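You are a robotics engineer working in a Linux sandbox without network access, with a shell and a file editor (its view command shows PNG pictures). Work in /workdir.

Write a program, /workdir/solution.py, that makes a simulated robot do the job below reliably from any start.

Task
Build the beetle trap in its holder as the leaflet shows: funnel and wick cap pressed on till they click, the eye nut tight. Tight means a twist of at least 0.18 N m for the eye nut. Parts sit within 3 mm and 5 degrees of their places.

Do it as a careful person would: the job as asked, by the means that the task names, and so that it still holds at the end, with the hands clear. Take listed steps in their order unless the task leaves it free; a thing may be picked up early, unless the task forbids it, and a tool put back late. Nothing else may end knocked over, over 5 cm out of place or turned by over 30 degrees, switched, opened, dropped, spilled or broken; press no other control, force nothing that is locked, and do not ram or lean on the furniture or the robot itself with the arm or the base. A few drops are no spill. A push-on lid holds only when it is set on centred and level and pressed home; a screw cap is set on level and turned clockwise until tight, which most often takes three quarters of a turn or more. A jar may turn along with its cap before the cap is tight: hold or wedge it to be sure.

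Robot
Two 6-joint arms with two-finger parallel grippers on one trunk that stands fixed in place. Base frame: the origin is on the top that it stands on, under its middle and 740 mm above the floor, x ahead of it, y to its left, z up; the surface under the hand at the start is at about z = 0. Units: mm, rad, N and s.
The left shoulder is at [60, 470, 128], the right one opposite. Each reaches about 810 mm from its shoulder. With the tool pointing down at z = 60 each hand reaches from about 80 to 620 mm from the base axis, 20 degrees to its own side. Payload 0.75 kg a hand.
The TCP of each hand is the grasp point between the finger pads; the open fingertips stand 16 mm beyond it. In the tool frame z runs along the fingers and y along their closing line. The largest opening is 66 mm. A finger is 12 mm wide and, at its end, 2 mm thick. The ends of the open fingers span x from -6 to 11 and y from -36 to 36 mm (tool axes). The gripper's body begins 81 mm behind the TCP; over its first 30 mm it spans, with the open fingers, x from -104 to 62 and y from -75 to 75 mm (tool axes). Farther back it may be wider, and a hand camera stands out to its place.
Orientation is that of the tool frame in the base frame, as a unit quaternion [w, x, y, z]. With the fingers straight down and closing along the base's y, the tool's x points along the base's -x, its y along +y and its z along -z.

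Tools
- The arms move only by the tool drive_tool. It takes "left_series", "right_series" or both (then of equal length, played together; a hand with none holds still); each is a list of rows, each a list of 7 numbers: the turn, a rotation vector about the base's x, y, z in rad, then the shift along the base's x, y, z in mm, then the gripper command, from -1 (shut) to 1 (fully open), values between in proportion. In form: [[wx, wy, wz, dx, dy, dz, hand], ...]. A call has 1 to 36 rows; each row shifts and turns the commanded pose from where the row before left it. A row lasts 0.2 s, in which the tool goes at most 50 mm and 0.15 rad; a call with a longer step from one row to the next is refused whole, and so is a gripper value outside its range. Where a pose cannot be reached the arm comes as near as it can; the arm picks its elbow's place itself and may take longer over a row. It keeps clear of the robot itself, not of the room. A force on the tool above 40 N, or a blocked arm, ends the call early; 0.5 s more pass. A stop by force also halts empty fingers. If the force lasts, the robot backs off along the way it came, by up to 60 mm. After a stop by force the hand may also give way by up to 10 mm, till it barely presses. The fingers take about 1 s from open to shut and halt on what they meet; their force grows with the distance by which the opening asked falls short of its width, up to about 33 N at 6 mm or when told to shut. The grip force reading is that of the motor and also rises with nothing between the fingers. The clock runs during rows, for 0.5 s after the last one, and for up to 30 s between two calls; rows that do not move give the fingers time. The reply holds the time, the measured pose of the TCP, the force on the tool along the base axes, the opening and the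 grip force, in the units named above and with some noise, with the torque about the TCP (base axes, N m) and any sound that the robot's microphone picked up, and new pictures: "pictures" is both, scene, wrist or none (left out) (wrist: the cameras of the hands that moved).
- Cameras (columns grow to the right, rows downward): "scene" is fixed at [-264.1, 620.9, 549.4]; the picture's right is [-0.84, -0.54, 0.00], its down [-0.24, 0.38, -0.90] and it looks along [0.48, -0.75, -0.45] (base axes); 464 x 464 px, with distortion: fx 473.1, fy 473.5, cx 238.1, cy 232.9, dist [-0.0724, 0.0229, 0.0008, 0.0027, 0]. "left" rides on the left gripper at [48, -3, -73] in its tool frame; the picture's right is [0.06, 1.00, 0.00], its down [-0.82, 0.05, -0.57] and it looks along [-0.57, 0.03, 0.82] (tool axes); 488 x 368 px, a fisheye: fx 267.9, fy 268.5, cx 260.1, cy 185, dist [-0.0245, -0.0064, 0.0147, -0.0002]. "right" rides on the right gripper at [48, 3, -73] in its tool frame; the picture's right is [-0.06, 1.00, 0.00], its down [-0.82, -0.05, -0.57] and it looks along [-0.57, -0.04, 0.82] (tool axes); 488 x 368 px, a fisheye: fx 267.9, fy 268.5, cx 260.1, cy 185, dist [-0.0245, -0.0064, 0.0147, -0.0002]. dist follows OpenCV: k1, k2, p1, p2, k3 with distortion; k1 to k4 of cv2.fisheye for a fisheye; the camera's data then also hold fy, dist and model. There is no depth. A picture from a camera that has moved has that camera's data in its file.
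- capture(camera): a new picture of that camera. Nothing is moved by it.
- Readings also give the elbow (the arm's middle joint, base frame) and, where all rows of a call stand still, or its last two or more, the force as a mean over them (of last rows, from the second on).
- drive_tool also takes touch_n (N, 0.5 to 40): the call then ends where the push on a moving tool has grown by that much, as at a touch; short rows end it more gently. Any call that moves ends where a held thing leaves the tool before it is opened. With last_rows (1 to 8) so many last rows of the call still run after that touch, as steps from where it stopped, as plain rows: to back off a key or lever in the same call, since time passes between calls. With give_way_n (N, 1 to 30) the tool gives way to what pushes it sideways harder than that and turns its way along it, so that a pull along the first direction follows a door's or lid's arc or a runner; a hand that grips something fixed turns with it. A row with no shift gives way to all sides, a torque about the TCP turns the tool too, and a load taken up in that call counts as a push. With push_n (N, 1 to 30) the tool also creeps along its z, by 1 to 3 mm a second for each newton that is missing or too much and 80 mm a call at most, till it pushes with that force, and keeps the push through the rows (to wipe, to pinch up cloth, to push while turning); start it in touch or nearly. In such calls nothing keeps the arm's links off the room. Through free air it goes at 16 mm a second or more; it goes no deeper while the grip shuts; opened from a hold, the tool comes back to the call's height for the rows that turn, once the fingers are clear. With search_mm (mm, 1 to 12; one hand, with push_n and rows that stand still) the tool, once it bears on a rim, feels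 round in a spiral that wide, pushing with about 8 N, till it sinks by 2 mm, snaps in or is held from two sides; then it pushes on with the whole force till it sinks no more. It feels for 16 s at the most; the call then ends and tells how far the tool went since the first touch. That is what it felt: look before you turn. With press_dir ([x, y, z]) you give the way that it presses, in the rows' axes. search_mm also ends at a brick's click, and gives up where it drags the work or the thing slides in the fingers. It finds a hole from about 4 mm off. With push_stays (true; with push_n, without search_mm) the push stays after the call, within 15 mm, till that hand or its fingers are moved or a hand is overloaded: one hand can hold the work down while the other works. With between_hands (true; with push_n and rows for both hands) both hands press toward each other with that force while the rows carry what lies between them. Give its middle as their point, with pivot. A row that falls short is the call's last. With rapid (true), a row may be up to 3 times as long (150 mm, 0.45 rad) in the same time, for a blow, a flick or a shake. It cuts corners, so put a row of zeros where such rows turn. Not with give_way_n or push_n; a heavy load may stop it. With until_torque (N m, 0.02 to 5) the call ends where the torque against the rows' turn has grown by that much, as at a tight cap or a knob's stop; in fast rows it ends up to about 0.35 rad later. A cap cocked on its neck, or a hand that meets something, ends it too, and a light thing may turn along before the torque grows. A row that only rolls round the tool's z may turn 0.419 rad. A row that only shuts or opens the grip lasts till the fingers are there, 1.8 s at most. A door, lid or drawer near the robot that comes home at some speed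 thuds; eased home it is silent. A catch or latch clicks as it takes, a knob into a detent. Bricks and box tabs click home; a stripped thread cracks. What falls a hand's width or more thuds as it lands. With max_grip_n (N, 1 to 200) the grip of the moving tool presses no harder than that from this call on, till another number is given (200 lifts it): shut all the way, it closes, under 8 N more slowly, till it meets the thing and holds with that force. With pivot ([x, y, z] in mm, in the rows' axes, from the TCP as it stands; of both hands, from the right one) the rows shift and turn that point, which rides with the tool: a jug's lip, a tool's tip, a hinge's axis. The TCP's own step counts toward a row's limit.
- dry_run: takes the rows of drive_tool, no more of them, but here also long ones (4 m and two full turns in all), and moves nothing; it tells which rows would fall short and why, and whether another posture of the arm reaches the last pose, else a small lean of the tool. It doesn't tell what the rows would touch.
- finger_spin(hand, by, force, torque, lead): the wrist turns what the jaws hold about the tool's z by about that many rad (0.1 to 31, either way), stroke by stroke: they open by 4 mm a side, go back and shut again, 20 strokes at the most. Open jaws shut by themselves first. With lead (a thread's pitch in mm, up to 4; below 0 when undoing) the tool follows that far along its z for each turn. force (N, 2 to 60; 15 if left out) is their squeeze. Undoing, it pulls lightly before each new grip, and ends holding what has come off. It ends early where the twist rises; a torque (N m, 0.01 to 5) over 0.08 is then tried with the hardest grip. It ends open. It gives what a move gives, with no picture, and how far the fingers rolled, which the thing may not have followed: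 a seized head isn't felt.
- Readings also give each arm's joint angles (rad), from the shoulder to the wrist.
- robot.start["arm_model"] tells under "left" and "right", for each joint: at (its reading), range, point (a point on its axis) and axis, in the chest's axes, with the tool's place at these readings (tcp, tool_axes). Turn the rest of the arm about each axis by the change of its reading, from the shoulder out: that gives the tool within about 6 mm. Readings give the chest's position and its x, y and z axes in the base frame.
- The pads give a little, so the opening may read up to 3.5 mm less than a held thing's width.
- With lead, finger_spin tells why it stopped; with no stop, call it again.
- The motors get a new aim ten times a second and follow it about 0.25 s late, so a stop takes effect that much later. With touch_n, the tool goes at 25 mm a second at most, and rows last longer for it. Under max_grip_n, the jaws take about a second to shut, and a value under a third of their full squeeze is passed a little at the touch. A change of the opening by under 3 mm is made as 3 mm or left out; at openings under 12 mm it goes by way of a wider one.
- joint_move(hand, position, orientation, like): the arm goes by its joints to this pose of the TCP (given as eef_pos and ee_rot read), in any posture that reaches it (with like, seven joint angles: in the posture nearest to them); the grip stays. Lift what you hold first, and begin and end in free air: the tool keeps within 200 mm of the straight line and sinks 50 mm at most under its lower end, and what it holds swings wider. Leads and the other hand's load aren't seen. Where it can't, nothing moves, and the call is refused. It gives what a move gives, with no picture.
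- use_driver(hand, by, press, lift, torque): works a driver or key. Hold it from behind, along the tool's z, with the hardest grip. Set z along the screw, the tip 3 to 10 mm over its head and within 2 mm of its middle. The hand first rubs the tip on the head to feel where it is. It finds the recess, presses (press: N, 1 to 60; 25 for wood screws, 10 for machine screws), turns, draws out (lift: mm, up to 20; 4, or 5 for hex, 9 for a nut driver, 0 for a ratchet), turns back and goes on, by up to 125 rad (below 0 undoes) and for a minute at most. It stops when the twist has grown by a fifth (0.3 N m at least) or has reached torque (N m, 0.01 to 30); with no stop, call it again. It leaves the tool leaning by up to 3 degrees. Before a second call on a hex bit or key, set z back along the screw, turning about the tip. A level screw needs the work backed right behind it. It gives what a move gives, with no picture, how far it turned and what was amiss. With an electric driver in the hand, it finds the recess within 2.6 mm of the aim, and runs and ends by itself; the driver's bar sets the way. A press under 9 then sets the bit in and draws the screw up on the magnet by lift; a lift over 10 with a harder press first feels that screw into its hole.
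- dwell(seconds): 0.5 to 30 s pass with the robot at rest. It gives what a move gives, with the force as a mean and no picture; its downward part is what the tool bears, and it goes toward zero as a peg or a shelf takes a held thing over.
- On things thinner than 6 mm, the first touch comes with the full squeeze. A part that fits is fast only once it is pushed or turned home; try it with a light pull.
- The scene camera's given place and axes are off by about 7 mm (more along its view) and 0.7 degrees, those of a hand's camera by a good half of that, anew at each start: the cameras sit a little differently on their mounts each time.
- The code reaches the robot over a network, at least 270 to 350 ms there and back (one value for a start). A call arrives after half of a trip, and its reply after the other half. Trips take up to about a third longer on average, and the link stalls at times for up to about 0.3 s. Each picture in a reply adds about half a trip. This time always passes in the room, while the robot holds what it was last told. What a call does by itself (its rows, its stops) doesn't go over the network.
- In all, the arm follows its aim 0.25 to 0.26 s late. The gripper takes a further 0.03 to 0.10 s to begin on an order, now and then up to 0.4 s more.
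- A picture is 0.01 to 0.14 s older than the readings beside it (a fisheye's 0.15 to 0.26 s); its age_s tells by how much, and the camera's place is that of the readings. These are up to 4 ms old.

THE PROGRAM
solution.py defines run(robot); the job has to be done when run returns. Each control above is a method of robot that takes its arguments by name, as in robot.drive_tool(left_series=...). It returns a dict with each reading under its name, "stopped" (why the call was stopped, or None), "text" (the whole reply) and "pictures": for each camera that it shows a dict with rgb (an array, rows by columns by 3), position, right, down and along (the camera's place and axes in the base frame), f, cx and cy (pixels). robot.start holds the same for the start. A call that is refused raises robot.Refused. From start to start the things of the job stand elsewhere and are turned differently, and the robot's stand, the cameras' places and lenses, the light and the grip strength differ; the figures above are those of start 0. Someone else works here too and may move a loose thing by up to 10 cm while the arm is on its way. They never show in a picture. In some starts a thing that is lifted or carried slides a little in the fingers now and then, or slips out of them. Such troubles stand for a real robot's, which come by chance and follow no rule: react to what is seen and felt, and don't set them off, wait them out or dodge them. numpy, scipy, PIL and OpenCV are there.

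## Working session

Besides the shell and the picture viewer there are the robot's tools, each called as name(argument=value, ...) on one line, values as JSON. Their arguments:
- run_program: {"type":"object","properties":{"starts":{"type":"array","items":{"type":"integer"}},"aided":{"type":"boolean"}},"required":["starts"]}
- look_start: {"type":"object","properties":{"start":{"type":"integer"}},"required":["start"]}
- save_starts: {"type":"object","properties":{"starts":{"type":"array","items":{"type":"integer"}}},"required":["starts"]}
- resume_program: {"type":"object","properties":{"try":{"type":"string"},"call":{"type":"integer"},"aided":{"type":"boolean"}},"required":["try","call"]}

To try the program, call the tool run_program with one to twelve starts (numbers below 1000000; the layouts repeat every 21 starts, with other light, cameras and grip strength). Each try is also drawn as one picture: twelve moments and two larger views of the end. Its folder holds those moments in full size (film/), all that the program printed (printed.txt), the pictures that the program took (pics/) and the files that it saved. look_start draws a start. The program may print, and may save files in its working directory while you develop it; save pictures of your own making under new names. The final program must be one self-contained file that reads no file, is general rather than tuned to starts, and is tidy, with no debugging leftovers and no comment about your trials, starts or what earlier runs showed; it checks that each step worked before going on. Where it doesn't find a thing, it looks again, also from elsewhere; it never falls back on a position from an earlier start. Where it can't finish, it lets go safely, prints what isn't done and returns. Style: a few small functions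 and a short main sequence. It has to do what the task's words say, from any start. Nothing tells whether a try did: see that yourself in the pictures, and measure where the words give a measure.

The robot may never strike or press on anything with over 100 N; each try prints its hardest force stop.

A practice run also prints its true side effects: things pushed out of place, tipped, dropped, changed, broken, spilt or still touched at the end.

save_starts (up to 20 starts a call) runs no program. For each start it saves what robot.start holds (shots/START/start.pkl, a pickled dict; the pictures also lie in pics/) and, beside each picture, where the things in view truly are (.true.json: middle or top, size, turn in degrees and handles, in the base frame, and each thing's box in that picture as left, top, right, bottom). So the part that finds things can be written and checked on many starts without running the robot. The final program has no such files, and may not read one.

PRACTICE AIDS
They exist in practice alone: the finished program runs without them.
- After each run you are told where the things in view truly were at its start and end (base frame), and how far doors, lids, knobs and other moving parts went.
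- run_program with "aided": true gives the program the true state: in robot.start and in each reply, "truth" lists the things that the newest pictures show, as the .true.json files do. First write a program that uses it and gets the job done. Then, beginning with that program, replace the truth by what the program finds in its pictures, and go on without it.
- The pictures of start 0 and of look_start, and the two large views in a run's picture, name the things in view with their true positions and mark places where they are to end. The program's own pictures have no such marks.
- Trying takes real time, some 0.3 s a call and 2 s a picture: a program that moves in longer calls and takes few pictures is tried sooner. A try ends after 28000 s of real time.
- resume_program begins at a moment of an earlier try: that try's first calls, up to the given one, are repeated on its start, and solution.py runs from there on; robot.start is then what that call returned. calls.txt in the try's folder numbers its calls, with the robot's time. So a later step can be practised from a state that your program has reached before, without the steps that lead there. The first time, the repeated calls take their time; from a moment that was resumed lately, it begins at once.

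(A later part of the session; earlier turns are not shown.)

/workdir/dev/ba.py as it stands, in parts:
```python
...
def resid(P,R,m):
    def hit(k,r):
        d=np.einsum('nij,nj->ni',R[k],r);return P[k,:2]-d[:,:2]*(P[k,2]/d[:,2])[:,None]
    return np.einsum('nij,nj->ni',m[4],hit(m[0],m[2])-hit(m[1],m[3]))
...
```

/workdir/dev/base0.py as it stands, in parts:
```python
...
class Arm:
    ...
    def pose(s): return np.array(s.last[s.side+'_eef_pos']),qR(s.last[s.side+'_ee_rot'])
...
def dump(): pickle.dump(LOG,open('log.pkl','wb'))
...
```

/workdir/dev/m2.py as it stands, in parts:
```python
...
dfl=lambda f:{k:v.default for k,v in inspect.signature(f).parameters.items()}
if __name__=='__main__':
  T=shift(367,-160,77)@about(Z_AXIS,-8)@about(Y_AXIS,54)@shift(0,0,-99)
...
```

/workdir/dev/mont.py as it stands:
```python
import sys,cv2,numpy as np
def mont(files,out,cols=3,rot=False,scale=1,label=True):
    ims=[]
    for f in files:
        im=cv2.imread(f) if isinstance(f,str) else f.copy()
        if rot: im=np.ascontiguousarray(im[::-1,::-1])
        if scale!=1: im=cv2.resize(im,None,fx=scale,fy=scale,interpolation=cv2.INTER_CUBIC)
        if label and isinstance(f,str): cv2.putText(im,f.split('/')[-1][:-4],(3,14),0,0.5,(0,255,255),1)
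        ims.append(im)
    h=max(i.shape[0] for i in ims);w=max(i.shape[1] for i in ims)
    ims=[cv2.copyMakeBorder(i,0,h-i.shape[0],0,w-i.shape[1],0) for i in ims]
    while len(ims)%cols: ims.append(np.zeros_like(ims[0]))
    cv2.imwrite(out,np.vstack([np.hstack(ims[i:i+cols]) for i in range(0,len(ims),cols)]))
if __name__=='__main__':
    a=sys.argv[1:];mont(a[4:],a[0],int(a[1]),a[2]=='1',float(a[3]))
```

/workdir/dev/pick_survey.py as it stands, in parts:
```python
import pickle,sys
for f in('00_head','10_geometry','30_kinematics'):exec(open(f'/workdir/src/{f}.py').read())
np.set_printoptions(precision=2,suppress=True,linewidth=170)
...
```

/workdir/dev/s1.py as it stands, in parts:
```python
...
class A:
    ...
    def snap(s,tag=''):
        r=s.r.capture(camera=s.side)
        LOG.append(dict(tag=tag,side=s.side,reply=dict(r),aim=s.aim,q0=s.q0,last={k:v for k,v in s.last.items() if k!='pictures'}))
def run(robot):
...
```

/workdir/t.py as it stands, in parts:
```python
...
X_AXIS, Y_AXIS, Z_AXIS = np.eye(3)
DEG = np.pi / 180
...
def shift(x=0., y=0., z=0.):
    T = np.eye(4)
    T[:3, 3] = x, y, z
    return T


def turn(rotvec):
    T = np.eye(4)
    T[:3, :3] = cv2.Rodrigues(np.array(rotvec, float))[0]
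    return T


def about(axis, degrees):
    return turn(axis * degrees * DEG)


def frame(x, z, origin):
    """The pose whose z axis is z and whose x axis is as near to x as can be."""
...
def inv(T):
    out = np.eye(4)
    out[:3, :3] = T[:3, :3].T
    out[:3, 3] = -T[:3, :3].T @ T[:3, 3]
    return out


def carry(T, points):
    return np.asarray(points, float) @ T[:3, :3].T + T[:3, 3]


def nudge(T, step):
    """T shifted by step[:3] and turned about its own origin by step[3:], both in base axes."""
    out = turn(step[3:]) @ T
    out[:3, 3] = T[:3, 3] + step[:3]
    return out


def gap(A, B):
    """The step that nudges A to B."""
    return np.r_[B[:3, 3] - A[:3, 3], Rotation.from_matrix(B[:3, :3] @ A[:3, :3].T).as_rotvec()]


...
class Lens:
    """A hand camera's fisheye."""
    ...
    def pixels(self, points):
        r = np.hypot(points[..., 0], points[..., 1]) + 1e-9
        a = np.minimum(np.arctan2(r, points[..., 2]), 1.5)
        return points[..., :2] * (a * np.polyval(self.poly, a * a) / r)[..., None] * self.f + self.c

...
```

View /workdir/m.png

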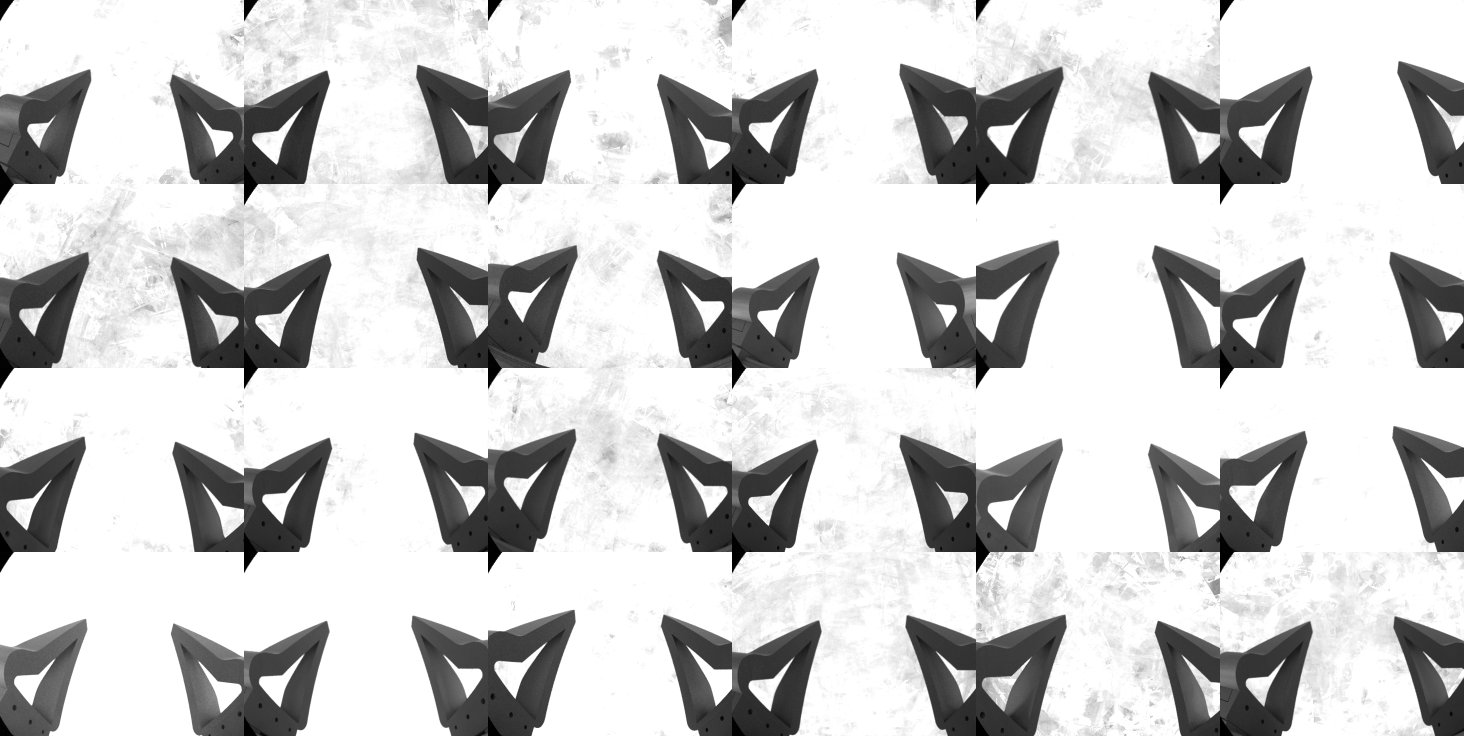

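```bash
cd /workdir && cat > src/30_kinematics.py <<'E'


# ---------------------------------------------------------------- the arms' geometry

UPPER_ARM, FOREARM, HAND = np.array([59.5, 0., 300.]), 300., 200.
LOWEST = np.array([-2.95, -1.7, .3, -2.95, .2, -2.95])
HIGHEST = np.array([2.95, 1.18, 3.05, 2.95, 2.13, 2.95])
FLANGE = about(Y_AXIS, 90)


def links(shoulder, q):
    """Poses of the upper arm, the forearm, the wrist and the tool."""
    upper = shift(*shoulder) @ turn([0, 0, q[0]]) @ turn([0, q[1], 0])
    fore = upper @ shift(*UPPER_ARM) @ turn([0, q[2] - np.pi / 2, 0])
    wrist = fore @ shift(FOREARM) @ turn([q[3], 0, 0]) @ turn([0, q[4], 0])
    return upper, fore, wrist, wrist @ turn([q[5], 0, 0]) @ shift(HAND) @ FLANGE


def joints_for(shoulder, tool):
    """Elbow-up joint angles for a tool pose; the arm is stretched towards it if it is too far."""
    w = tool[:3, 3] - HAND * tool[:3, 2] - shoulder
    a, d = np.linalg.norm(UPPER_ARM), np.linalg.norm(w)
    heading, rise = np.arctan2(w[1], w[0]), np.arctan2(w[2], np.hypot(w[0], w[1]))
    up = rise + np.arccos(np.clip((a * a + d * d - FOREARM ** 2) / (2 * a * d), -1, 1))
    out = rise - np.arccos(np.clip((FOREARM ** 2 + d * d - a * a) / (2 * FOREARM * d), -1, 1))
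    lean = np.arctan2(UPPER_ARM[2], UPPER_ARM[0]) - up
    M = turn([0, out, 0]) @ turn([0, 0, -heading]) @ tool @ FLANGE.T
    return np.array([heading, lean, np.pi / 2 - lean - out, np.arctan2(M[1, 0], -M[2, 0]),
                     np.arccos(np.clip(M[0, 0], -1, 1)), np.arctan2(M[0, 1], M[0, 2])])


def read_pose(reply, side):
    T = shift(*reply[side + "_eef_pos"])
    T[:3, :3] = Rotation.from_quat(np.roll(reply[side + "_ee_rot"], -1)).as_matrix()
    return T


def camera_pose(picture):
    return frame(picture["right"], picture["along"], picture["position"])
E
cat > dev/c1.py <<'E'
import pickle,sys,time
for f in('00_head','10_geometry','30_kinematics'):exec(open(f'/workdir/src/{f}.py').read())
np.set_printoptions(precision=2,suppress=True,linewidth=170)
# joints, mount shift, mount turn, base shift, base tilt, upper x z, fore
SIZES=np.r_[[2*DEG]*6,[3.]*3,[.3*DEG]*3,[2.]*3,[.2*DEG]*2,[1.]*3]
class Arm:
    def __init__(s,start,side):
        s.side=side;s.shoulder=np.array([60,470 if side=='left' else -470,128.]);p=start['pictures'][side];s.lens=Lens(p)
        s.mount=inv(read_pose(start,side))@camera_pose(p);s.errors=np.zeros(len(SIZES))
    def cam(s,read,e):
        up,fo,wr,T=links(s.shoulder,joints_for(s.shoulder,read)+e[:6])
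        T[:3,3]+=up[:3,0]*e[17]+up[:3,2]*e[18]+fo[:3,0]*e[19]
        return nudge(shift(*s.shoulder),np.r_[e[12:17],0])@shift(*-s.shoulder)@T@nudge(s.mount,e[6:12])
class View:
    def __init__(s,arm,p):
        s.arm,s.rgb,s.lens=arm,p['rgb'],arm.lens;s.read=camera_pose(p)@inv(arm.mount);s.pose=camera_pose(p)
        s.log=np.log(cv2.GaussianBlur(s.rgb.astype(np.float32),(0,0),.7)+8)
        s.chroma=s.log[...,[0,2]]-s.log[...,1:2]
def table_grid(step):
    return np.dstack(np.broadcast_arrays(*np.meshgrid(np.arange(-70,620,step),np.arange(-700,640,step)),0.)).astype(np.float32)
def learn_looks(arm,views):
    dark=np.percentile([v.rgb.max(2) for v in views],70,axis=0)
    m=(dark<.62*np.median(dark[:100,100:])).astype(np.uint8)
    arm.mask=cv2.dilate(m,np.ones((9,9),np.uint8))>0
    arm.wood=np.median(np.concatenate([v.chroma[~arm.mask][::20] for v in views if v.pose[2,2]<-.9]),0)
def table_map(v,grid,step):
    wood=(abs(v.chroma-v.arm.wood-[.02,-.03])<[.11,.15]).all(2)&~v.arm.mask
    wood=cv2.erode(cv2.morphologyEx(wood.astype(np.uint8),cv2.MORPH_CLOSE,np.ones((3,3),np.uint8)),np.ones((5,5),np.uint8),borderValue=0)
    X=carry(inv(v.pose),grid);uv=v.lens.pixels(X).astype(np.float32)
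    ok=(cv2.remap(wood,uv,None,cv2.INTER_NEAREST)*((X*X).sum(2)<700*v.pose[2,3])).astype(np.float32)
    grey=cv2.remap(v.log[...,:2].mean(2),uv,None,cv2.INTER_LINEAR)*ok
    blur=lambda s:cv2.GaussianBlur(grey,(0,0),s)/(cv2.GaussianBlur(ok,(0,0),s)+1e-6)
    return np.clip(blur(.8)-blur(3.5),-.04,.04)*ok,ok
def ties(views,step,reach,half=18):
    grid=table_grid(step);maps=[table_map(v,grid,step) for v in views];pad=half+reach;out=[]
    full=[cv2.blur(ok,(2*half+1,)*2)[pad:-pad:half+4,pad:-pad:half+4]>.7 for _,ok in maps]
    for i,j in itertools.combinations(range(len(views)),2):
        for a,b in np.argwhere(full[i]&full[j])*(half+4)+pad:
            r=cv2.matchTemplate(maps[j][0][a-pad:a+pad+1,b-pad:b+pad+1],maps[i][0][a-half:a+half+1,b-half:b+half+1],cv2.TM_CCOEFF_NORMED)
            _,best,_,(x,y)=cv2.minMaxLoc(r)
            if best<.45 or min(x,y)<1 or max(x,y)>=2*reach:continue
            q=r[y-1:y+2,x-1:x+2].astype(float);xy=(q[2,2]+q[0,0]-q[0,2]-q[2,0])/4
            H=-np.array([[q[1,2]+q[1,0]-2*best,xy],[xy,q[2,1]+q[0,1]-2*best]])
            if np.linalg.eigvalsh(H)[0]<.005:continue
            d=(np.linalg.solve(H,[q[1,2]-q[1,0],q[2,1]-q[0,1]])/2+[x-reach,y-reach])*step
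            out.append(((i,j),[carry(inv(views[i].pose),grid[a,b]),carry(inv(views[j].pose),grid[a,b]+[*d,0])],np.linalg.cholesky(H*10/(1.02-best)).T/step))
    return [np.array(x) for x in zip(*out)]
def adjust(arms,views,pairs,rays,weights,widths,own):
    n=len(SIZES);N=len(views);sizes=np.r_[SIZES,SIZES,np.tile(np.r_[[own]*3,[own/200]*3],N)]
    x=np.r_[arms[0].errors,arms[1].errors,np.zeros(6*N)]/sizes
    for width in widths:
        e=x*sizes;B=np.zeros((N,6,len(x)))
        for k,v in enumerate(views):
            o=n*arms.index(v.arm);v.arm.errors=e[o:o+n];T=v.arm.cam(v.read,v.arm.errors);v.own=e[2*n+6*k:][:6];v.pose=nudge(T,v.own)
            B[k,:,o:o+n]=np.array([gap(T,v.arm.cam(v.read,v.arm.errors+d*1e-4))*1e4 for d in np.eye(n)]).T;B[k,:,2*n+6*k:][:,:6]=np.eye(6)
        P=np.array([v.pose for v in views])[pairs];d=np.einsum('nkij,nkj->nki',P[...,:3,:3],rays);d*=(-P[...,2,3]/d[...,2])[...,None]
        hit=P[...,:2,3]+d[...,:2];r=np.einsum('nij,nj->ni',weights,hit[:,0]-hit[:,1])
        A=np.concatenate([np.broadcast_to(np.eye(2),d.shape[:2]+(2,2)),-d[...,:2,None]/d[...,2:,None]],3)
        A=weights[:,None]@np.concatenate([A,np.cross(d[:,:,None],A)],3)
        J=np.zeros((len(r),2,N,6));i=np.arange(len(r));J[i,:,pairs[:,0]]=A[:,0];J[i,:,pairs[:,1]]=-A[:,1];J=J.reshape(-1,6*N)
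        w=1/(1+(r*r).sum(1)/width**2)**2;Jw=J.T*np.repeat(w,2)*.5;B=B.reshape(6*N,-1)*sizes
        H=B.T@(Jw@J)@B+np.eye(len(x));x-=np.linalg.solve(H,B.T@(Jw@r.ravel())+x)
    return r,np.sqrt(np.diag(np.linalg.inv(H)))*sizes
def load(s):
    L=pickle.load(open(f'/workdir/data/s{s}/log.pkl','rb'));st=pickle.load(open(f'/workdir/data/s{s}/start.pkl','rb'))
    arms=[Arm(st,'left'),Arm(st,'right')];views=[View(arms[l['side']=='right'],l['reply']['pictures'][l['side']]) for l in L]
    for a in arms:learn_looks(a,[v for v in views if v.arm is a])
    return arms,views,L
U=np.r_[[DEG]*6,[1]*3,[DEG]*3,[1]*3,[DEG]*2,[1]*3]
if __name__=='__main__':
  for s in eval(sys.argv[1]):
    arms,views,L=load(s);t=time.time();o=''
    for step,reach,widths in((2.5,20,[20,15,10,7,5,4,3,2,2]),(2,6,[4,3,2,1.5,1.5]),(1.25,4,[2,1.5,1,1,1])):
        m=ties(views,step,reach);r,sd=adjust(arms,views,*m,widths,.25);rr=np.linalg.norm(r,axis=1);o+=f' {len(r)} {np.median(rr):.2f} {(rr<1.5).mean():.2f} |'
    print(s,o,'own',np.std([v.own for v in views],0)*[1,1,1,200,200,200],round(time.time()-t))
    for a in arms:print('    ',a.errors/U)
    pickle.dump(([a.errors for a in arms],[v.pose for v in views],m),open(f'/workdir/data/cal{s}.pkl','wb'))
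  print('sd  ',sd[:20]/U);print('sd  ',sd[20:40]/U)
E
OMP_NUM_THREADS=1 python3 dev/c1.py "range(4)"
```

```text
0  1938 0.63 0.88 | 3533 0.47 0.96 | 11077 0.59 0.95 | own [0.1  0.1  0.14 0.09 0.08 0.07] 10
     [ 0.82 -0.27  0.27 -0.87  2.69 -0.1   5.14 -1.36 -4.8   0.03  0.17  0.01  0.16 -1.03 -1.19 -0.21  0.09 -0.06 -0.16 -0.48]
     [ 0.94 -0.15  0.05 -1.3   0.41  2.65 -1.37  2.86  1.85  0.47  0.09  0.04 -0.16  1.03 -0.96 -0.05  0.1  -0.17 -0.81 -0.5 ]
1  901 0.55 0.90 | 1660 0.48 0.95 | 5538 0.63 0.91 | own [0.08 0.06 0.13 0.07 0.1  0.1 ] 7
     [ 0.01  0.06 -0.09 -1.27 -1.31  1.65  1.85  1.73  4.01 -0.46 -0.32  0.02 -0.   -0.2  -0.58  0.13 -0.05 -0.06 -0.31 -0.21]
     [-0.09 -0.17  0.42 -0.75 -0.66  0.55  0.41  4.24 -4.88  0.26  0.09 -0.02  0.    0.2  -0.03  0.03 -0.01 -0.1  -0.37 -0.44]
2  1252 0.71 0.78 | 2966 0.47 0.93 | 8923 0.60 0.92 | own [0.08 0.09 0.18 0.09 0.06 0.09] 9
     [ 0.08  0.69 -0.47 -0.17 -2.08 -5.02 -0.35 -0.89  1.49 -0.21  0.22 -0.11  0.09 -0.85 -1.08  0.03 -0.5   0.02 -0.17 -0.29]
     [-0.02 -0.2  -0.14 -0.04 -2.31  4.26 -1.93 -2.48 -0.71  0.18 -0.63  0.12 -0.09  0.85 -0.9   0.04  0.27 -0.08 -0.4  -0.72]
3  1537 0.58 0.89 | 3106 0.45 0.94 | 9661 0.57 0.95 | own [0.12 0.08 0.18 0.09 0.09 0.08] 9
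     [-0.51 -0.35 -0.05 -0.4  -1.76  1.62  2.69 -0.24 -1.81  0.08  0.17  0.04 -0.09 -0.29 -1.63 -0.11  0.34 -0.07 -0.29  0.14]
     [-0.86  0.09  0.67  0.93 -0.13 -3.12 -1.49  1.13  0.15 -0.1   0.18 -0.08  0.09  0.29 -0.22  0.02 -0.42 -0.27 -1.23 -0.72]
sd   [0.17 0.2  0.19 0.03 0.04 0.3  0.22 0.3  0.41 0.03 0.03 0.3  1.98 1.57 0.55 0.06 0.05 0.98 0.57 0.52]
sd   [0.17 0.19 0.19 0.02 0.04 0.3  0.18 0.26 0.33 0.02 0.02 0.3  1.98 1.57 0.42 0.03 0.03 0.98 0.54 0.49]
```

```bash
cd /workdir && (OMP_NUM_THREADS=1 python3 dev/c1.py "range(4,13)" > /tmp/a.txt & OMP_NUM_THREADS=1 python3 dev/c1.py "range(13,21)" > /tmp/b.txt; wait); cat /tmp/a.txt /tmp/b.txt | grep own; python3 - <<'E'
import pickle,numpy as np
np.set_printoptions(precision=2,suppress=True,linewidth=170)
DEG=np.pi/180;U=np.r_[[DEG]*6,[1]*3,[DEG]*3,[1]*3,[DEG]*2,[1]*3]
E=np.array([pickle.load(open(f'/workdir/data/cal{s}.pkl','rb'))[0] for s in range(21)])/U
print(E.mean(0));print(E.std(0));print(abs(E).max((0,1)))
E
```

```text
4  1999 0.56 0.90 | 3626 0.46 0.96 | 11144 0.59 0.95 | own [0.12 0.09 0.13 0.06 0.08 0.08] 10
5  2110 0.53 0.90 | 3766 0.47 0.93 | 11396 0.58 0.93 | own [0.11 0.1  0.16 0.1  0.07 0.11] 10
6  2283 0.54 0.89 | 3882 0.50 0.93 | 11603 0.60 0.93 | own [0.12 0.13 0.14 0.09 0.14 0.07] 10
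7  1560 0.69 0.86 | 3231 0.49 0.95 | 9884 0.60 0.92 | own [0.15 0.14 0.17 0.2  0.12 0.15] 9
8  1660 0.71 0.82 | 3586 0.49 0.94 | 11278 0.61 0.91 | own [0.12 0.1  0.13 0.11 0.1  0.1 ] 9
9  1397 0.62 0.83 | 2525 0.45 0.93 | 8136 0.57 0.93 | own [0.11 0.09 0.14 0.08 0.07 0.09] 8
10  1541 0.63 0.88 | 3060 0.43 0.95 | 9660 0.56 0.95 | own [0.09 0.12 0.13 0.09 0.05 0.1 ] 9
11  1814 0.52 0.94 | 3218 0.47 0.96 | 9883 0.55 0.95 | own [0.13 0.12 0.14 0.09 0.1  0.06] 9
12  1553 0.53 0.90 | 2892 0.48 0.93 | 8893 0.58 0.93 | own [0.12 0.12 0.13 0.09 0.1  0.08] 8
13  811 0.65 0.87 | 1443 0.54 0.90 | 3984 0.76 0.87 | own [0.06 0.04 0.08 0.07 0.09 0.05] 7
14  1685 0.66 0.85 | 4036 0.47 0.95 | 11891 0.57 0.96 | own [0.19 0.21 0.28 0.32 0.22 0.22] 10
15  1472 0.54 0.92 | 2698 0.43 0.95 | 7586 0.54 0.93 | own [0.1  0.11 0.15 0.05 0.08 0.07] 8
16  1583 0.55 0.93 | 2872 0.46 0.95 | 9016 0.61 0.93 | own [0.06 0.08 0.13 0.07 0.06 0.09] 8
17  1868 0.72 0.86 | 3712 0.49 0.93 | 11265 0.57 0.93 | own [0.13 0.17 0.13 0.09 0.12 0.12] 9
18  1688 0.55 0.88 | 3151 0.49 0.93 | 9943 0.62 0.92 | own [0.11 0.1  0.16 0.1  0.08 0.07] 9
19  1387 0.63 0.89 | 2557 0.59 0.89 | 7311 0.66 0.87 | own [0.07 0.09 0.12 0.08 0.09 0.06] 8
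20  1860 0.52 0.91 | 3599 0.47 0.95 | 11330 0.58 0.93 | own [0.12 0.11 0.14 0.08 0.11 0.07] 10
[[-0.16  0.05  0.02  0.27 -0.1   0.09 -1.85  0.37  0.8  -0.03  0.07 -0.   -0.01 -0.87 -0.91  0.01 -0.07 -0.05 -0.24 -0.24]
 [-0.13 -0.    0.13  0.11  0.18  0.66 -0.54  1.65 -2.71 -0.01 -0.03  0.    0.01  0.87 -0.45  0.02 -0.06 -0.14 -0.66 -0.52]]
[[0.48 0.32 0.34 1.09 1.36 1.49 4.17 1.99 4.15 0.24 0.21 0.03 0.07 0.84 0.76 0.1  0.32 0.05 0.23 0.3 ]
 [0.72 0.23 0.29 2.29 1.31 1.97 3.78 2.38 4.01 0.23 0.22 0.05 0.07 0.84 0.54 0.21 0.29 0.06 0.29 0.3 ]]
[ 2.03  0.81  0.67  4.73  3.66  5.09 10.27  6.6  11.34  0.48  0.63  0.12  0.16  2.82  2.28  0.65  0.79  0.27  1.33  1.06]
```

```bash
cd /workdir && cat > t.py <<'E'
import pickle,sys
for f in('00_head','10_geometry','30_kinematics'):exec(open(f'/workdir/src/{f}.py').read())
np.set_printoptions(precision=1,suppress=True,linewidth=170)
def grav(sh,q):
    def U(q):
        up,fo,wr,T=links(sh,q);return np.array([fo[2,3],wr[2,3],T[2,3],T[2,0]*100])
    return np.array([(U(q+d*1e-5)-U(q))*1e5 for d in np.eye(6)])/1000
D=[]
for s in range(21):
    L=pickle.load(open(f'data/s{s}/log.pkl','rb'))
    for l in L:
        sh=np.array([60,470 if l['side']=='left' else -470,128.]);qa=joints_for(sh,l['aim']);q=joints_for(sh,read_pose(l['last'],l['side']))
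        D.append((s*2+(l['side']=='right'),(q-qa)*1000,qa-l['q0'],grav(sh,qa),gap(l['aim'],read_pose(l['last'],l['side']))))
k,e,mv,g,c=[np.array(x) for x in zip(*D)]
print('cart mean',c.mean(0)*[1,1,1,57,57,57],'sd',c.std(0)*[1,1,1,57,57,57],c[:,2].min(),c[:,2].max())
for j in range(6):
    ok=abs(mv[:,j])>.05;A=np.c_[np.ones(len(k)),np.sign(mv[:,j]),np.sign(mv[:,j])*abs(g[:,j,2]),g[:,j]][ok]
    x=np.linalg.lstsq(A,e[ok,j],rcond=1e-6)[0];r=e[ok,j]-A@x
    per=[];rr=[]
    for a in range(42):
        m=k[ok]==a;B=np.c_[np.ones(m.sum()),A[m]@x];y=np.linalg.lstsq(B,e[ok,j][m],rcond=None)[0];per.append(y);rr+=list(e[ok,j][m]-B@y)
    print(j,x,'raw',e[ok,j].std().round(1),'res',r.std().round(1),'per-arm',np.std(rr).round(1),np.std(per,0).round(2).tolist())
m=k==1
print(np.c_[e[m],np.sign(mv[m].round(2))])
E
python3 t.py
```

```text
cart mean [ 0.3 -0.2 -0.4  0.2  0.7 -0.1] sd [2.2 2.3 4.2 1.1 0.8 0.5] -19.762981209564828 10.204506740231636
0 [2.1 0.6 0.  0.  0.  0.  0. ] raw 8.4 res 8.4 per-arm 7.8 [10.2, 4.67]
1 [ 202.    -0.   -53.9 -717.   689.7  -63.4  -93.2] raw 16.5 res 9.5 per-arm 8.3 [2.75, 0.23]
2 [ -528.5   -37.     98.      0.  -1768.1    46.5    76.8] raw 22.5 res 18.3 per-arm 12.3 [8.15, 0.56]
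3 [  -1.    16.9 -194.7    0.     0.     9.6 -122.3] raw 14.5 res 9.4 per-arm 7.7 [1.74, 0.51]
4 [  18.    -4.6  143.7   -0.     0.  -112.3 -225.7] raw 19.0 res 16.1 per-arm 12.6 [8.51, 0.25]
5 [-0.3 -2.   0.   0.   0.   0.  42.9] raw 18.7 res 18.5 per-arm 17.9 [1.87, 1.69]
[[-10.2  10.9 -22.2  11.5  25.  -15.3   1.    0.    0.   -1.    0.   -1. ]
 [-11.5   4.2  -7.    6.4  12.1 -16.2   0.    1.   -1.    1.    1.    1. ]
 [  4.   13.2 -18.2   9.1  36.1  -7.6  -1.    1.   -1.    0.   -1.   -1. ]
 [ -1.5  25.6 -36.4   2.8  25.1 -17.1  -1.    1.   -1.    0.    1.    1. ]
 [-10.6  28.  -23.5  21.4  16.2 -22.9  -1.   -1.    1.   -1.   -1.    1. ]
 [ -2.   15.8 -19.6   3.4  26.9  -6.3  -1.    1.   -1.    1.    1.   -1. ]
 [  7.1  14.9 -19.7 -10.7   4.7  12.6  -1.   -1.    1.    1.   -1.    1. ]
 [  8.4  12.9 -22.7 -16.2  24.9   9.6   0.    1.   -1.   -1.    1.    1. ]
 [ 21.5  26.6 -35.2 -33.5  33.6  35.8  -1.   -1.    1.   -1.   -1.    0. ]
 [  3.6   4.3  -9.8 -21.2   8.5  18.    1.    1.   -1.    1.    1.   -1. ]
 [  3.8  12.5 -17.2 -15.1  13.2  23.4   1.    0.    0.    0.   -1.   -1. ]
 [  5.5  17.4 -13.3  -7.1   9.1  -5.8   1.   -1.    1.   -1.    0.    1. ]
 [ 20.3  13.3 -10.2 -16.1   1.2  33.3  -1.   -1.    0.    1.   -1.   -1. ]
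 [  5.2 -11.    6.6   4.   -9.   13.6  -1.    1.   -1.   -1.    1.   -1. ]]
```

```bash
cd /workdir && cat >> t.py <<'E'
print('----')
rows=[];ys=[];i=0
def feats(mv,g):
    s=np.sign(mv)*(abs(mv)>.02);F=np.zeros((6,6+3+3+3+1))
    F[:,:6]=np.diag(s)
    F[1,6]=g[1,0];F[1,7]=g[1,1];F[1,8]=g[1,2];F[2,9]=g[2,1];F[2,10]=g[2,2];F[3,11]=g[3,2];F[4,12]=g[4,2];F[1,13]=s[1]*abs(g[1,1]);F[2,14]=s[2]*abs(g[2,1]);F[5,15]=g[5,3]
    return F
P=[];RES=[]
for s in range(21):
    L=pickle.load(open(f'data/s{s}/log.pkl','rb'))
    for side in('left','right'):
        A=[];y=[]
        for l in L:
            if l['side']!=side:continue
            sh=np.array([60,470 if side=='left' else -470,128.]);qa=joints_for(sh,l['aim'])
            Ji=np.array([(joints_for(sh,nudge(l['aim'],d*1e-5))-qa)*1e5 for d in np.eye(6)]).T*np.r_[1000,1000,1000,1,1,1]
            A.append(np.c_[Ji,feats(mv[i],g[i])]);y.append(e[i]);i+=1
        rows.append(np.vstack(A));ys.append(np.concatenate(y))
N=len(rows);M=np.zeros((sum(map(len,ys)),6*N+16));r0=0
for a,A in enumerate(rows):M[r0:r0+len(A),6*a:6*a+6]=A[:,:6];M[r0:r0+len(A),6*N:]=A[:,6:];r0+=len(A)
y=np.concatenate(ys);x=np.linalg.lstsq(M,y,rcond=None)[0];r=(y-M@x).reshape(-1,6);print(x[6*N:]);print(r.std(0));print(x[:6*N].reshape(-1,6)[:8]);print(np.c_[r,np.sign(mv)][11:25])
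E
python3 t.py | sed -n '/^----/,$p'
```

```text
----
[  -0.1   -1.5   15.2    2.5    4.4   -0.4  -31.6   47.4  -93.3 -101.8   72.6 -134.  -172.5  -41.3  -64.6   44.4]
[ 7.2  8.4 11.6  9.8  9.6 11.7]
[[ -1.1   1.7  14.   -4.4  -5.2  13.2]
 [  0.4  -0.4   5.8   1.5   1.4 -12.6]
 [ -0.5   1.7  18.1 -11.6  -4.9  15.2]
 [  0.8  -0.1   4.4  -0.7   2.3 -12.2]
 [ -0.1   0.1   7.3  -0.9  -5.6  -2.3]
 [  0.8  -0.5   3.   -0.9   2.7 -10.5]
 [ -1.3   0.7  14.1  -6.9  -4.1  13.7]
 [ -0.8  -1.3   7.2   1.7   6.1 -16.7]]
[[ -7.7  -1.6  -4.4  -1.3   0.5 -14.1   1.    1.   -1.   -1.   -1.   -1. ]
 [ -7.    5.7   0.5  -9.3  -7.2 -14.5   0.    1.   -1.    1.    1.    1. ]
 [  3.8  -1.7   0.   -4.3   5.8  -9.   -1.    1.   -1.    0.   -1.   -1. ]
 [  1.8  11.3  -9.6  -3.7  -3.7 -11.6  -1.    1.   -1.   -1.    1.    1. ]
 [ -8.3  -1.9  -1.5   4.4  -3.3 -16.6  -1.   -1.    1.   -1.   -1.    1. ]
 [  0.3   4.7   0.2  -6.5  -1.1  -9.1  -1.    1.   -1.    1.    1.   -1. ]
 [  8.6   0.4  -6.2   2.3  -0.8 -10.5  -1.   -1.    1.    1.   -1.    1. ]
 [  9.2   3.   -6.5  -7.7   1.3  -8.6   1.    1.   -1.   -1.    1.    1. ]
 [  9.6   2.9  -8.3  -4.6   3.6   2.3  -1.   -1.    1.   -1.   -1.    0. ]
 [  5.9  -5.7   5.5 -16.4 -10.9  -4.3   1.    1.   -1.    1.    1.   -1. ]
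 [  5.1 -18.7  -0.6  -2.6   0.2   0.5   1.    1.   -1.    0.   -1.   -1. ]
 [ 10.3  -1.2   3.7 -20.   -7.5  -2.    1.   -1.    1.   -1.    1.    1. ]
 [ 20.7  -0.5   4.1  -0.7 -14.    9.5  -1.   -1.    1.    1.   -1.   -1. ]
 [  9.9  -3.5   6.7  13.8 -20.5  -4.8  -1.    1.   -1.   -1.    1.   -1. ]]
```

```bash
cd /workdir && sed -i "s/nudge(l\['aim'\],d\*1e-5)/nudge(l['aim'],np.r_[d[:3],l['aim'][:3,:3]@d[3:]]*1e-5)/" t.py && python3 t.py | sed -n '/^----/,$p'
```

```text
----
[ -2.6  -7.6   0.8  -2.2  -3.8  -2.8 -13.5 -24.  -17.5 -26.2   5.7 -46.2 -36.9 -22.6 -30.   19.8]
[3.4 4.5 6.  2.8 4.  4.1]
[[ -0.8   0.8  10.2  19.6 -10.7  -0. ]
 [ -0.5  -0.2   5.1  -8.5 -12.1   1.7]
 [  0.3   1.6  12.6  24.5 -14.   -0.8]
 [  0.    0.4   4.2  -9.7 -10.    0.9]
 [ -0.1  -0.2   4.9  -3.3 -17.2  -3.2]
 [  0.2  -0.1   2.9  -9.   -9.6   0.6]
 [ -0.8   0.1   9.9  20.8 -10.4   0.2]
 [ -1.5  -1.1   7.6 -17.  -11.4  -0.2]]
[[ -1.2  -5.1   0.5  -5.3   2.6  -5.    1.    1.   -1.   -1.   -1.   -1. ]
 [ -4.4   2.2   3.7  -4.8  -4.7  -2.3   0.    1.   -1.    1.    1.    1. ]
 [  1.6   0.4   3.1  -4.1  -5.5   2.4  -1.    1.   -1.    0.   -1.   -1. ]
 [ -0.2   7.7  -6.3  -1.1  -5.   -1.4  -1.    1.   -1.   -1.    1.    1. ]
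 [ -5.2   3.1   3.   -2.5  -5.4   0.8  -1.   -1.    1.   -1.   -1.    1. ]
 [  0.5   4.1  -0.6  -1.   -0.1  -1.   -1.    1.   -1.    1.    1.   -1. ]
 [  1.8   4.2  -3.2   3.6  -2.1  -3.   -1.   -1.    1.    1.   -1.    1. ]
 [  2.8   3.6  -5.   -3.1   3.1   1.3   1.    1.   -1.   -1.    1.    1. ]
 [  2.6   5.8  -8.5  -3.    6.3   2.2  -1.   -1.    1.   -1.   -1.    0. ]
 [  0.6  -7.6  14.2  -4.4 -10.3  -2.9   1.    1.   -1.    1.    1.   -1. ]
 [  2.   -6.   -7.6   0.3   4.4   6.1   1.    1.   -1.    0.   -1.   -1. ]
 [ -5.7   3.1  -2.   -0.8  -2.2  -5.8   1.   -1.    1.   -1.    1.    1. ]
 [  9.5   4.   -3.3  -1.3  -1.7   9.8  -1.   -1.    1.    1.   -1.   -1. ]
 [  2.7   1.6   1.6   3.7  -5.9  -1.3  -1.    1.   -1.   -1.    1.   -1. ]]
```

```bash
cd /workdir && cat > src/40_arm.py <<'E'


# ---------------------------------------------------------------- an arm and its camera

# Likely errors of the readings: joints, camera shift and turn, base shift and tilt, link lengths.
ERROR_SIZES = np.r_[np.array([.7, .5, .5, 2, 2, 2]) * DEG, [4.] * 3, [.25 * DEG] * 3,
                    [2.] * 3, [.3 * DEG] * 2, [1.] * 3]
FRICTION = np.array([0, .007, .007, 0, .003, 0])
FRICTION_PER_MM, SAG_PER_MM = 2e-5, 4.2e-5
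OPEN = 66.


class Trouble(Exception):
    """A step did not go as it should."""


class Arm:
    """Its poses are true ones, as far as `errors` accounts for the faults of the readings."""

    def __init__(self, robot, side):
        self.robot, self.side = robot, side
        self.shoulder = np.array([60., 470. if side == "left" else -470., 128.])
        self.errors = np.zeros(len(ERROR_SIZES))
        self.heading = np.zeros(6)
        self.grip = 1.
        self.load = None
        self.note(robot.start)
        picture = robot.start["pictures"][side]
        self.lens = Lens(picture)
        self.mount = inv(self.read) @ camera_pose(picture)
        self.wood = np.zeros(2)

    def note(self, reply):
        self.read = read_pose(reply, self.side)
        self.width = reply[self.side + "_grip_width"]
        self.stopped = reply["stopped"]

    def tool_at(self, q, errors=None):
        e = self.errors if errors is None else errors
        upper, fore, _, tool = links(np.zeros(3), q + e[:6])
        tool[:3, 3] += upper[:3, 0] * e[17] + upper[:3, 2] * e[18] + fore[:3, 0] * e[19]
        return nudge(shift(*self.shoulder), np.r_[e[12:17], 0]) @ tool

    def camera_in_tool(self, errors=None):
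        return nudge(self.mount, (self.errors if errors is None else errors)[6:12])

    def joints_at(self, pose):
        """The joint readings at which the tool truly has this pose."""
        q = joints_for(self.shoulder, pose) - self.errors[:6]
        plain = links(self.shoulder, q + self.errors[:6])[3]
        return joints_for(self.shoulder, plain @ inv(self.tool_at(q)) @ pose) - self.errors[:6]

    @property
    def joints(self):
        return joints_for(self.shoulder, self.read)

    @property
    def pose(self):
        return self.tool_at(self.joints)

    def command_for(self, q):
        """The pose to ask for, so that the soft joints come to q against weight and friction."""
        reach = np.hypot(*links(np.zeros(3), q)[2][:2, 3])
        lead = self.heading * FRICTION
        lead[1] += reach * (self.heading[1] * FRICTION_PER_MM - SAG_PER_MM)
        return links(self.shoulder, q + lead)[3]

    def rows_through(self, path):
        q, rows = self.joints, []
        command = self.command_for(q)
        for following in path:
            self.heading = np.clip(self.heading + (following - q) / .003, -1, 1)
            q, before, command = following, command, self.command_for(following)
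            step = gap(before, command)
            parts = int(max(np.linalg.norm(step[:3]) / 48, np.linalg.norm(step[3:]) / .145)) + 1
            rows += [np.roll(step / parts, 3)] * parts
        return rows

    def play(self, path, rest=2, **options):
        """Drive through the joint angles of the path, a row for each, and rest there."""
        rows = [[*map(float, row), self.grip] for row in self.rows_through(path) + [np.zeros(6)] * rest]
        for k in range(0, len(rows), 36):
            self.note(self.robot.drive_tool(**{self.side + "_series": rows[k:k + 36]}, **options))
            if self.stopped:
                break

    def line(self, start, end, stride=20.):
        """Joint angles along a straight line, slower at both ends."""
        step = gap(start, end)
        count = int(1.5 * max(np.linalg.norm(step[:3]), 300 * np.linalg.norm(step[3:])) / stride) + 1
        shares = (1 - np.cos(np.linspace(0, np.pi, count + 1)[1:])) / 2
        return [self.joints_at(nudge(start, step * s)) for s in shares]

    def swing(self, start, end, stride=30.):
        """Joint angles on the straight way between two postures."""
        travel = abs(end - start) @ [450, 450, 350, 150, 200, 120]
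        count = int(max(travel / stride, abs(end - start).max() / .11)) + 1
        return [start + (end - start) * k / count for k in range(1, count + 1)]

    def set_fingers(self, width, **options):
        self.grip = float(np.clip(2 * width / OPEN - 1, -1, 1))
        self.play([], rest=7, **options)

    def look(self):
        return View(self, self.robot.capture(camera=self.side)["pictures"][self.side])


class View:
    """A picture from a hand's camera, and where it was taken."""

    def __init__(self, arm, picture):
        self.arm, self.lens, self.width = arm, arm.lens, arm.width
        self.joints = joints_for(arm.shoulder, camera_pose(picture) @ inv(arm.mount))
        self.pose = self.pose_for(arm.errors)
        self.rgb = picture["rgb"]
        smooth = cv2.GaussianBlur(self.rgb.astype(np.float32), (0, 0), .6)
        self.tones = np.sqrt(smooth + 10)
        self.log = np.log(smooth + 8)
        self.chroma = self.log[..., [0, 2]] - self.log[..., 1:2]
        self.masked = np.zeros(self.rgb.shape[:2], bool)

    def pose_for(self, errors):
        return self.arm.tool_at(self.joints, errors) @ self.arm.camera_in_tool(errors)

    def pixels(self, points):
        return self.lens.pixels(carry(inv(self.pose), points))
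E
cat > src/45_calibration.py <<'E'


# ---------------------------------------------------------------- calibration on the table's grain

def table_grid(step):
    x, y = np.meshgrid(np.arange(-70, 620, step), np.arange(-700, 640, step))
    return np.dstack([x, y, 0 * x]).astype(np.float32)


def learn_looks(arm, views):
    """Find the wood's colour in this camera, and mask the fingers: they are dark in every view."""
    bright = np.percentile([v.rgb.max(2) for v in views], 70, axis=0)
    fingers = (bright < .62 * np.median(bright[:100, 100:])).astype(np.uint8)
    fingers = cv2.dilate(fingers, np.ones((9, 9), np.uint8)) > 0
    arm.wood = np.median(np.concatenate([v.chroma[~fingers] for v in views if v.pose[2, 2] < -.9]), 0)
    for view in views:
        view.masked = fingers


def grain_map(view, grid):
    """The wood grain as seen from straight above, and where this view shows it."""
    wood = (abs(view.chroma - view.arm.wood - [.02, -.03]) < [.11, .15]).all(2) & ~view.masked
    wood = cv2.morphologyEx(wood.astype(np.uint8), cv2.MORPH_CLOSE, np.ones((3, 3), np.uint8))
    wood = cv2.erode(wood, np.ones((5, 5), np.uint8), borderValue=0)
    uv = view.pixels(grid).astype(np.float32)
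    near = ((grid - view.pose[:3, 3]) ** 2).sum(2) < 700 * view.pose[2, 3]
    shown = (cv2.remap(wood, uv, None, cv2.INTER_NEAREST) * near).astype(np.float32)
    grey = cv2.remap(view.log[..., :2].mean(2), uv, None, cv2.INTER_LINEAR) * shown
    fine, coarse = (cv2.GaussianBlur(grey, (0, 0), s) / (cv2.GaussianBlur(shown, (0, 0), s) + 1e-6)
                    for s in (.8, 3.5))
    return np.clip(fine - coarse, -.04, .04) * shown, shown


def match_patch(patch, window):
    """Offset of a patch from the middle of a window and that offset's weights, or None."""
    score = cv2.matchTemplate(window, patch, cv2.TM_CCOEFF_NORMED)
    _, best, _, (x, y) = cv2.minMaxLoc(score)
    if best < .45 or min(x, y) < 1 or max(x, y) > len(score) - 2:
        return None
    s = score[y - 1:y + 2, x - 1:x + 2].astype(float)
    twist = (s[0, 2] + s[2, 0] - s[2, 2] - s[0, 0]) / 4
    peak = np.array([[2 * best - s[1, 2] - s[1, 0], twist], [twist, 2 * best - s[2, 1] - s[0, 1]]])
    if np.linalg.eigvalsh(peak)[0] < .005:
        return None
    offset = np.linalg.solve(peak, [s[1, 2] - s[1, 0], s[2, 1] - s[0, 1]]) / 2 + [x, y] - len(score) // 2
    return offset, np.linalg.cholesky(peak * 10 / (1.02 - best)).T


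def grain_ties(views, step, reach, half=18):
    """Spots of the table seen in two views: the views' numbers, both rays, and weights."""
    grid, pad, ties = table_grid(step), half + reach, []
    maps, shown = zip(*(grain_map(view, grid) for view in views))
    full = [cv2.blur(s, (2 * half + 1,) * 2)[pad:-pad:half + 4, pad:-pad:half + 4] > .7 for s in shown]
    for i, j in itertools.combinations(range(len(views)), 2):
        for a, b in np.argwhere(full[i] & full[j]) * (half + 4) + pad:
            match = match_patch(maps[i][a - half:a + half + 1, b - half:b + half + 1],
                                maps[j][a - pad:a + pad + 1, b - pad:b + pad + 1])
            if match:
                rays = [carry(inv(views[i].pose), grid[a, b]),
                        carry(inv(views[j].pose), grid[a, b] + [*match[0] * step, 0])]
                ties.append(((i, j), rays, match[1] / step))
    return [np.array(column) for column in zip(*ties)]


def tie_misfit(views, pairs, rays, weights):
    """How far apart the rays of each tie meet the table, and how that changes with the views' poses."""
    poses = np.array([view.pose for view in views])[pairs]
    d = np.einsum("nkij,nkj->nki", poses[..., :3, :3], rays)
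    d *= (-poses[..., 2, 3] / d[..., 2])[..., None]
    spots = poses[..., :2, 3] + d[..., :2]
    along = np.concatenate([np.broadcast_to(np.eye(2), (len(d), 2, 2, 2)), -d[..., :2, None] / d[..., 2:, None]], 3)
    slopes = weights[:, None] @ np.concatenate([along, np.cross(d[:, :, None], along)], 3)
    J, n = np.zeros((len(d), 2, len(views), 6)), np.arange(len(d))
    J[n, :, pairs[:, 0]], J[n, :, pairs[:, 1]] = slopes[:, 0], -slopes[:, 1]
    return np.einsum("nij,nj->ni", weights, spots[:, 0] - spots[:, 1]), J.reshape(2 * len(d), -1)


def apply_errors(arms, views, errors):
    """Hand out the arms' and the views' errors; returns how the views' poses change with them."""
    n = len(ERROR_SIZES)
    slopes = np.eye(6 * len(views), len(errors), 2 * n).reshape(len(views), 6, -1)
    for k, view in enumerate(views):
        own = slice(n * arms.index(view.arm), n * arms.index(view.arm) + n)
        view.arm.errors = errors[own]
        pose = view.pose_for(errors[own])
        view.pose = nudge(pose, errors[2 * n + 6 * k:][:6])
        slopes[k, :, own] = np.array([gap(pose, view.pose_for(errors[own] + d)) for d in np.eye(n) * 1e-4]).T * 1e4
    return slopes.reshape(6 * len(views), -1)


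def calibrate(arms, views):
    """Find the errors of the readings that make all views of the table's grain agree."""
    for arm in arms:
        learn_looks(arm, [view for view in views if view.arm is arm])
    sizes = np.r_[ERROR_SIZES, ERROR_SIZES, np.tile([.2] * 3 + [.001] * 3, len(views))]
    x = np.zeros(len(sizes))
    for step, reach, widths in ((2.5, 22, [20, 15, 10, 7, 5, 4, 3, 2, 2]), (2, 8, [5, 4, 3, 2, 1.5, 1.5]),
                                (1.25, 4, [2, 1.5, 1, 1, 1])):
        ties = grain_ties(views, step, reach)
        for width in widths:
            B = apply_errors(arms, views, x * sizes) * sizes
            misfit, J = tie_misfit(views, *ties)
            weighted = J.T * np.repeat(.5 / (1 + (misfit ** 2).sum(1) / width ** 2) ** 2, 2)
            x -= np.linalg.solve(B.T @ (weighted @ J) @ B + np.eye(len(x)), B.T @ (weighted @ misfit.ravel()) + x)
        apply_errors(arms, views, x * sizes)
    if np.median(np.linalg.norm(misfit, axis=1)) > 1.5:
        raise Trouble("the views of the table do not agree")
E
cat > dev/lib.py <<'E'
"""offline loading of the sources and of recorded runs"""
import pickle,sys,time,glob,os
sys.path.insert(0,'/workdir/dev')
from mont import mont
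for f in sorted(glob.glob('/workdir/src/*.py')):exec(compile(open(f).read(),f,'exec'))
np.set_printoptions(precision=2,suppress=True,linewidth=170)
class FakeRobot:
    def __init__(s,start):s.start=start
def load_survey(s,fresh=False):
    L=pickle.load(open(f'/workdir/data/s{s}/log.pkl','rb'));r=FakeRobot(pickle.load(open(f'/workdir/data/s{s}/start.pkl','rb')))
    arms=[Arm(r,'left'),Arm(r,'right')];views=[View(arms[l['side']=='right'],l['reply']['pictures'][l['side']]) for l in L]
    f=f'/workdir/data/calib{s}.pkl'
    if fresh or not os.path.exists(f):
        calibrate(arms,views);pickle.dump(([a.errors for a in arms],[v.pose for v in views]),open(f,'wb'))
    else:
        E,P=pickle.load(open(f,'rb'))
        for a,e in zip(arms,E):a.errors=e;learn_looks(a,[v for v in views if v.arm is a])
        for v,p in zip(views,P):v.pose=p
    truth={}
    for l in L:
        for t in l['reply'].get('truth',[]):truth[(t['name'],tuple(t['centre']) if t['name']=='trap fin' else 0)]=t
    return arms,views,list(truth.values())
E
cat > t.py <<'E'
exec(open('/workdir/dev/lib.py').read())
for s in eval(sys.argv[1]):
    arms,views,tr=load_survey(s,True);old=pickle.load(open(f'data/cal{s}.pkl','rb'))
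    print(s,np.abs([gap(v.pose,p) for v,p in zip(views,old[1])]).max(0)[:3],[np.abs(a.joints_at(a.tool_at(v.joints))-v.joints).max().round(6) for a in arms for v in views[3:5]],len(tr))
E
(OMP_NUM_THREADS=1 python3 t.py "range(0,11)" > /tmp/a.txt & OMP_NUM_THREADS=1 python3 t.py "range(11,21)" > /tmp/b.txt; wait); cat /tmp/a.txt /tmp/b.txt | sed 's/np.float64//g'
```

```text
0 [0.85 0.67 0.14] [(1e-05), (7e-06), (3.1e-05), (4.3e-05)] 13
1 [0.1  0.14 0.12] [(2e-06), (4e-06), (3e-06), (3e-06)] 13
2 [0.14 0.11 0.14] [(2.2e-05), (2.4e-05), (3e-05), (4.2e-05)] 13
3 [0.82 0.5  0.19] [(3e-06), (6e-06), (3.4e-05), (3.2e-05)] 13
4 [0.12 0.15 0.03] [(9e-06), (1.6e-05), (1.8e-05), (3.7e-05)] 13
5 [0.11 0.09 0.08] [(1.9e-05), (2.9e-05), (2.8e-05), (4.1e-05)] 13
6 [0.47 0.41 0.17] [(1.1e-05), (5e-06), (6.7e-05), (0.0001)] 13
7 [1.47 0.92 0.16] [(8.5e-05), (0.000157), (2.1e-05), (2e-05)] 13
8 [0.12 0.16 0.15] [(1.2e-05), (1.5e-05), (2.7e-05), (3.2e-05)] 13
9 [0.16 0.11 0.15] [(1e-05), (1.2e-05), (1e-05), (1.3e-05)] 13
10 [0.48 0.27 0.1 ] [(1.6e-05), (3.5e-05), (2.1e-05), (4.9e-05)] 13
11 [0.45 0.26 0.12] [(9e-06), (7e-06), (1.6e-05), (3.4e-05)] 13
12 [0.22 0.21 0.07] [(2e-06), (2e-06), (3.9e-05), (6e-05)] 13
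13 [0.53 0.32 0.14] [(5e-06), (5e-06), (6e-06), (8e-06)] 13
14 [0.29 0.4  0.52] [(1.1e-05), (1e-05), (2.7e-05), (4.9e-05)] 13
15 [0.34 0.22 0.2 ] [(1e-05), (9e-06), (1.1e-05), (9e-06)] 13
16 [0.13 0.14 0.16] [(6e-06), (7e-06), (4.6e-05), (6.9e-05)] 13
17 [0.58 0.37 0.06] [(2.5e-05), (2.7e-05), (1.6e-05), (2.5e-05)] 13
18 [0.25 0.19 0.07] [(1.2e-05), (1.2e-05), (1.1e-05), (7e-06)] 13
19 [0.44 0.37 0.14] [(7e-06), (4e-06), (1.8e-05), (2.7e-05)] 13
20 [0.57 0.36 0.14] [(5e-06), (1.6e-05), (3.5e-05), (6.4e-05)] 13
```

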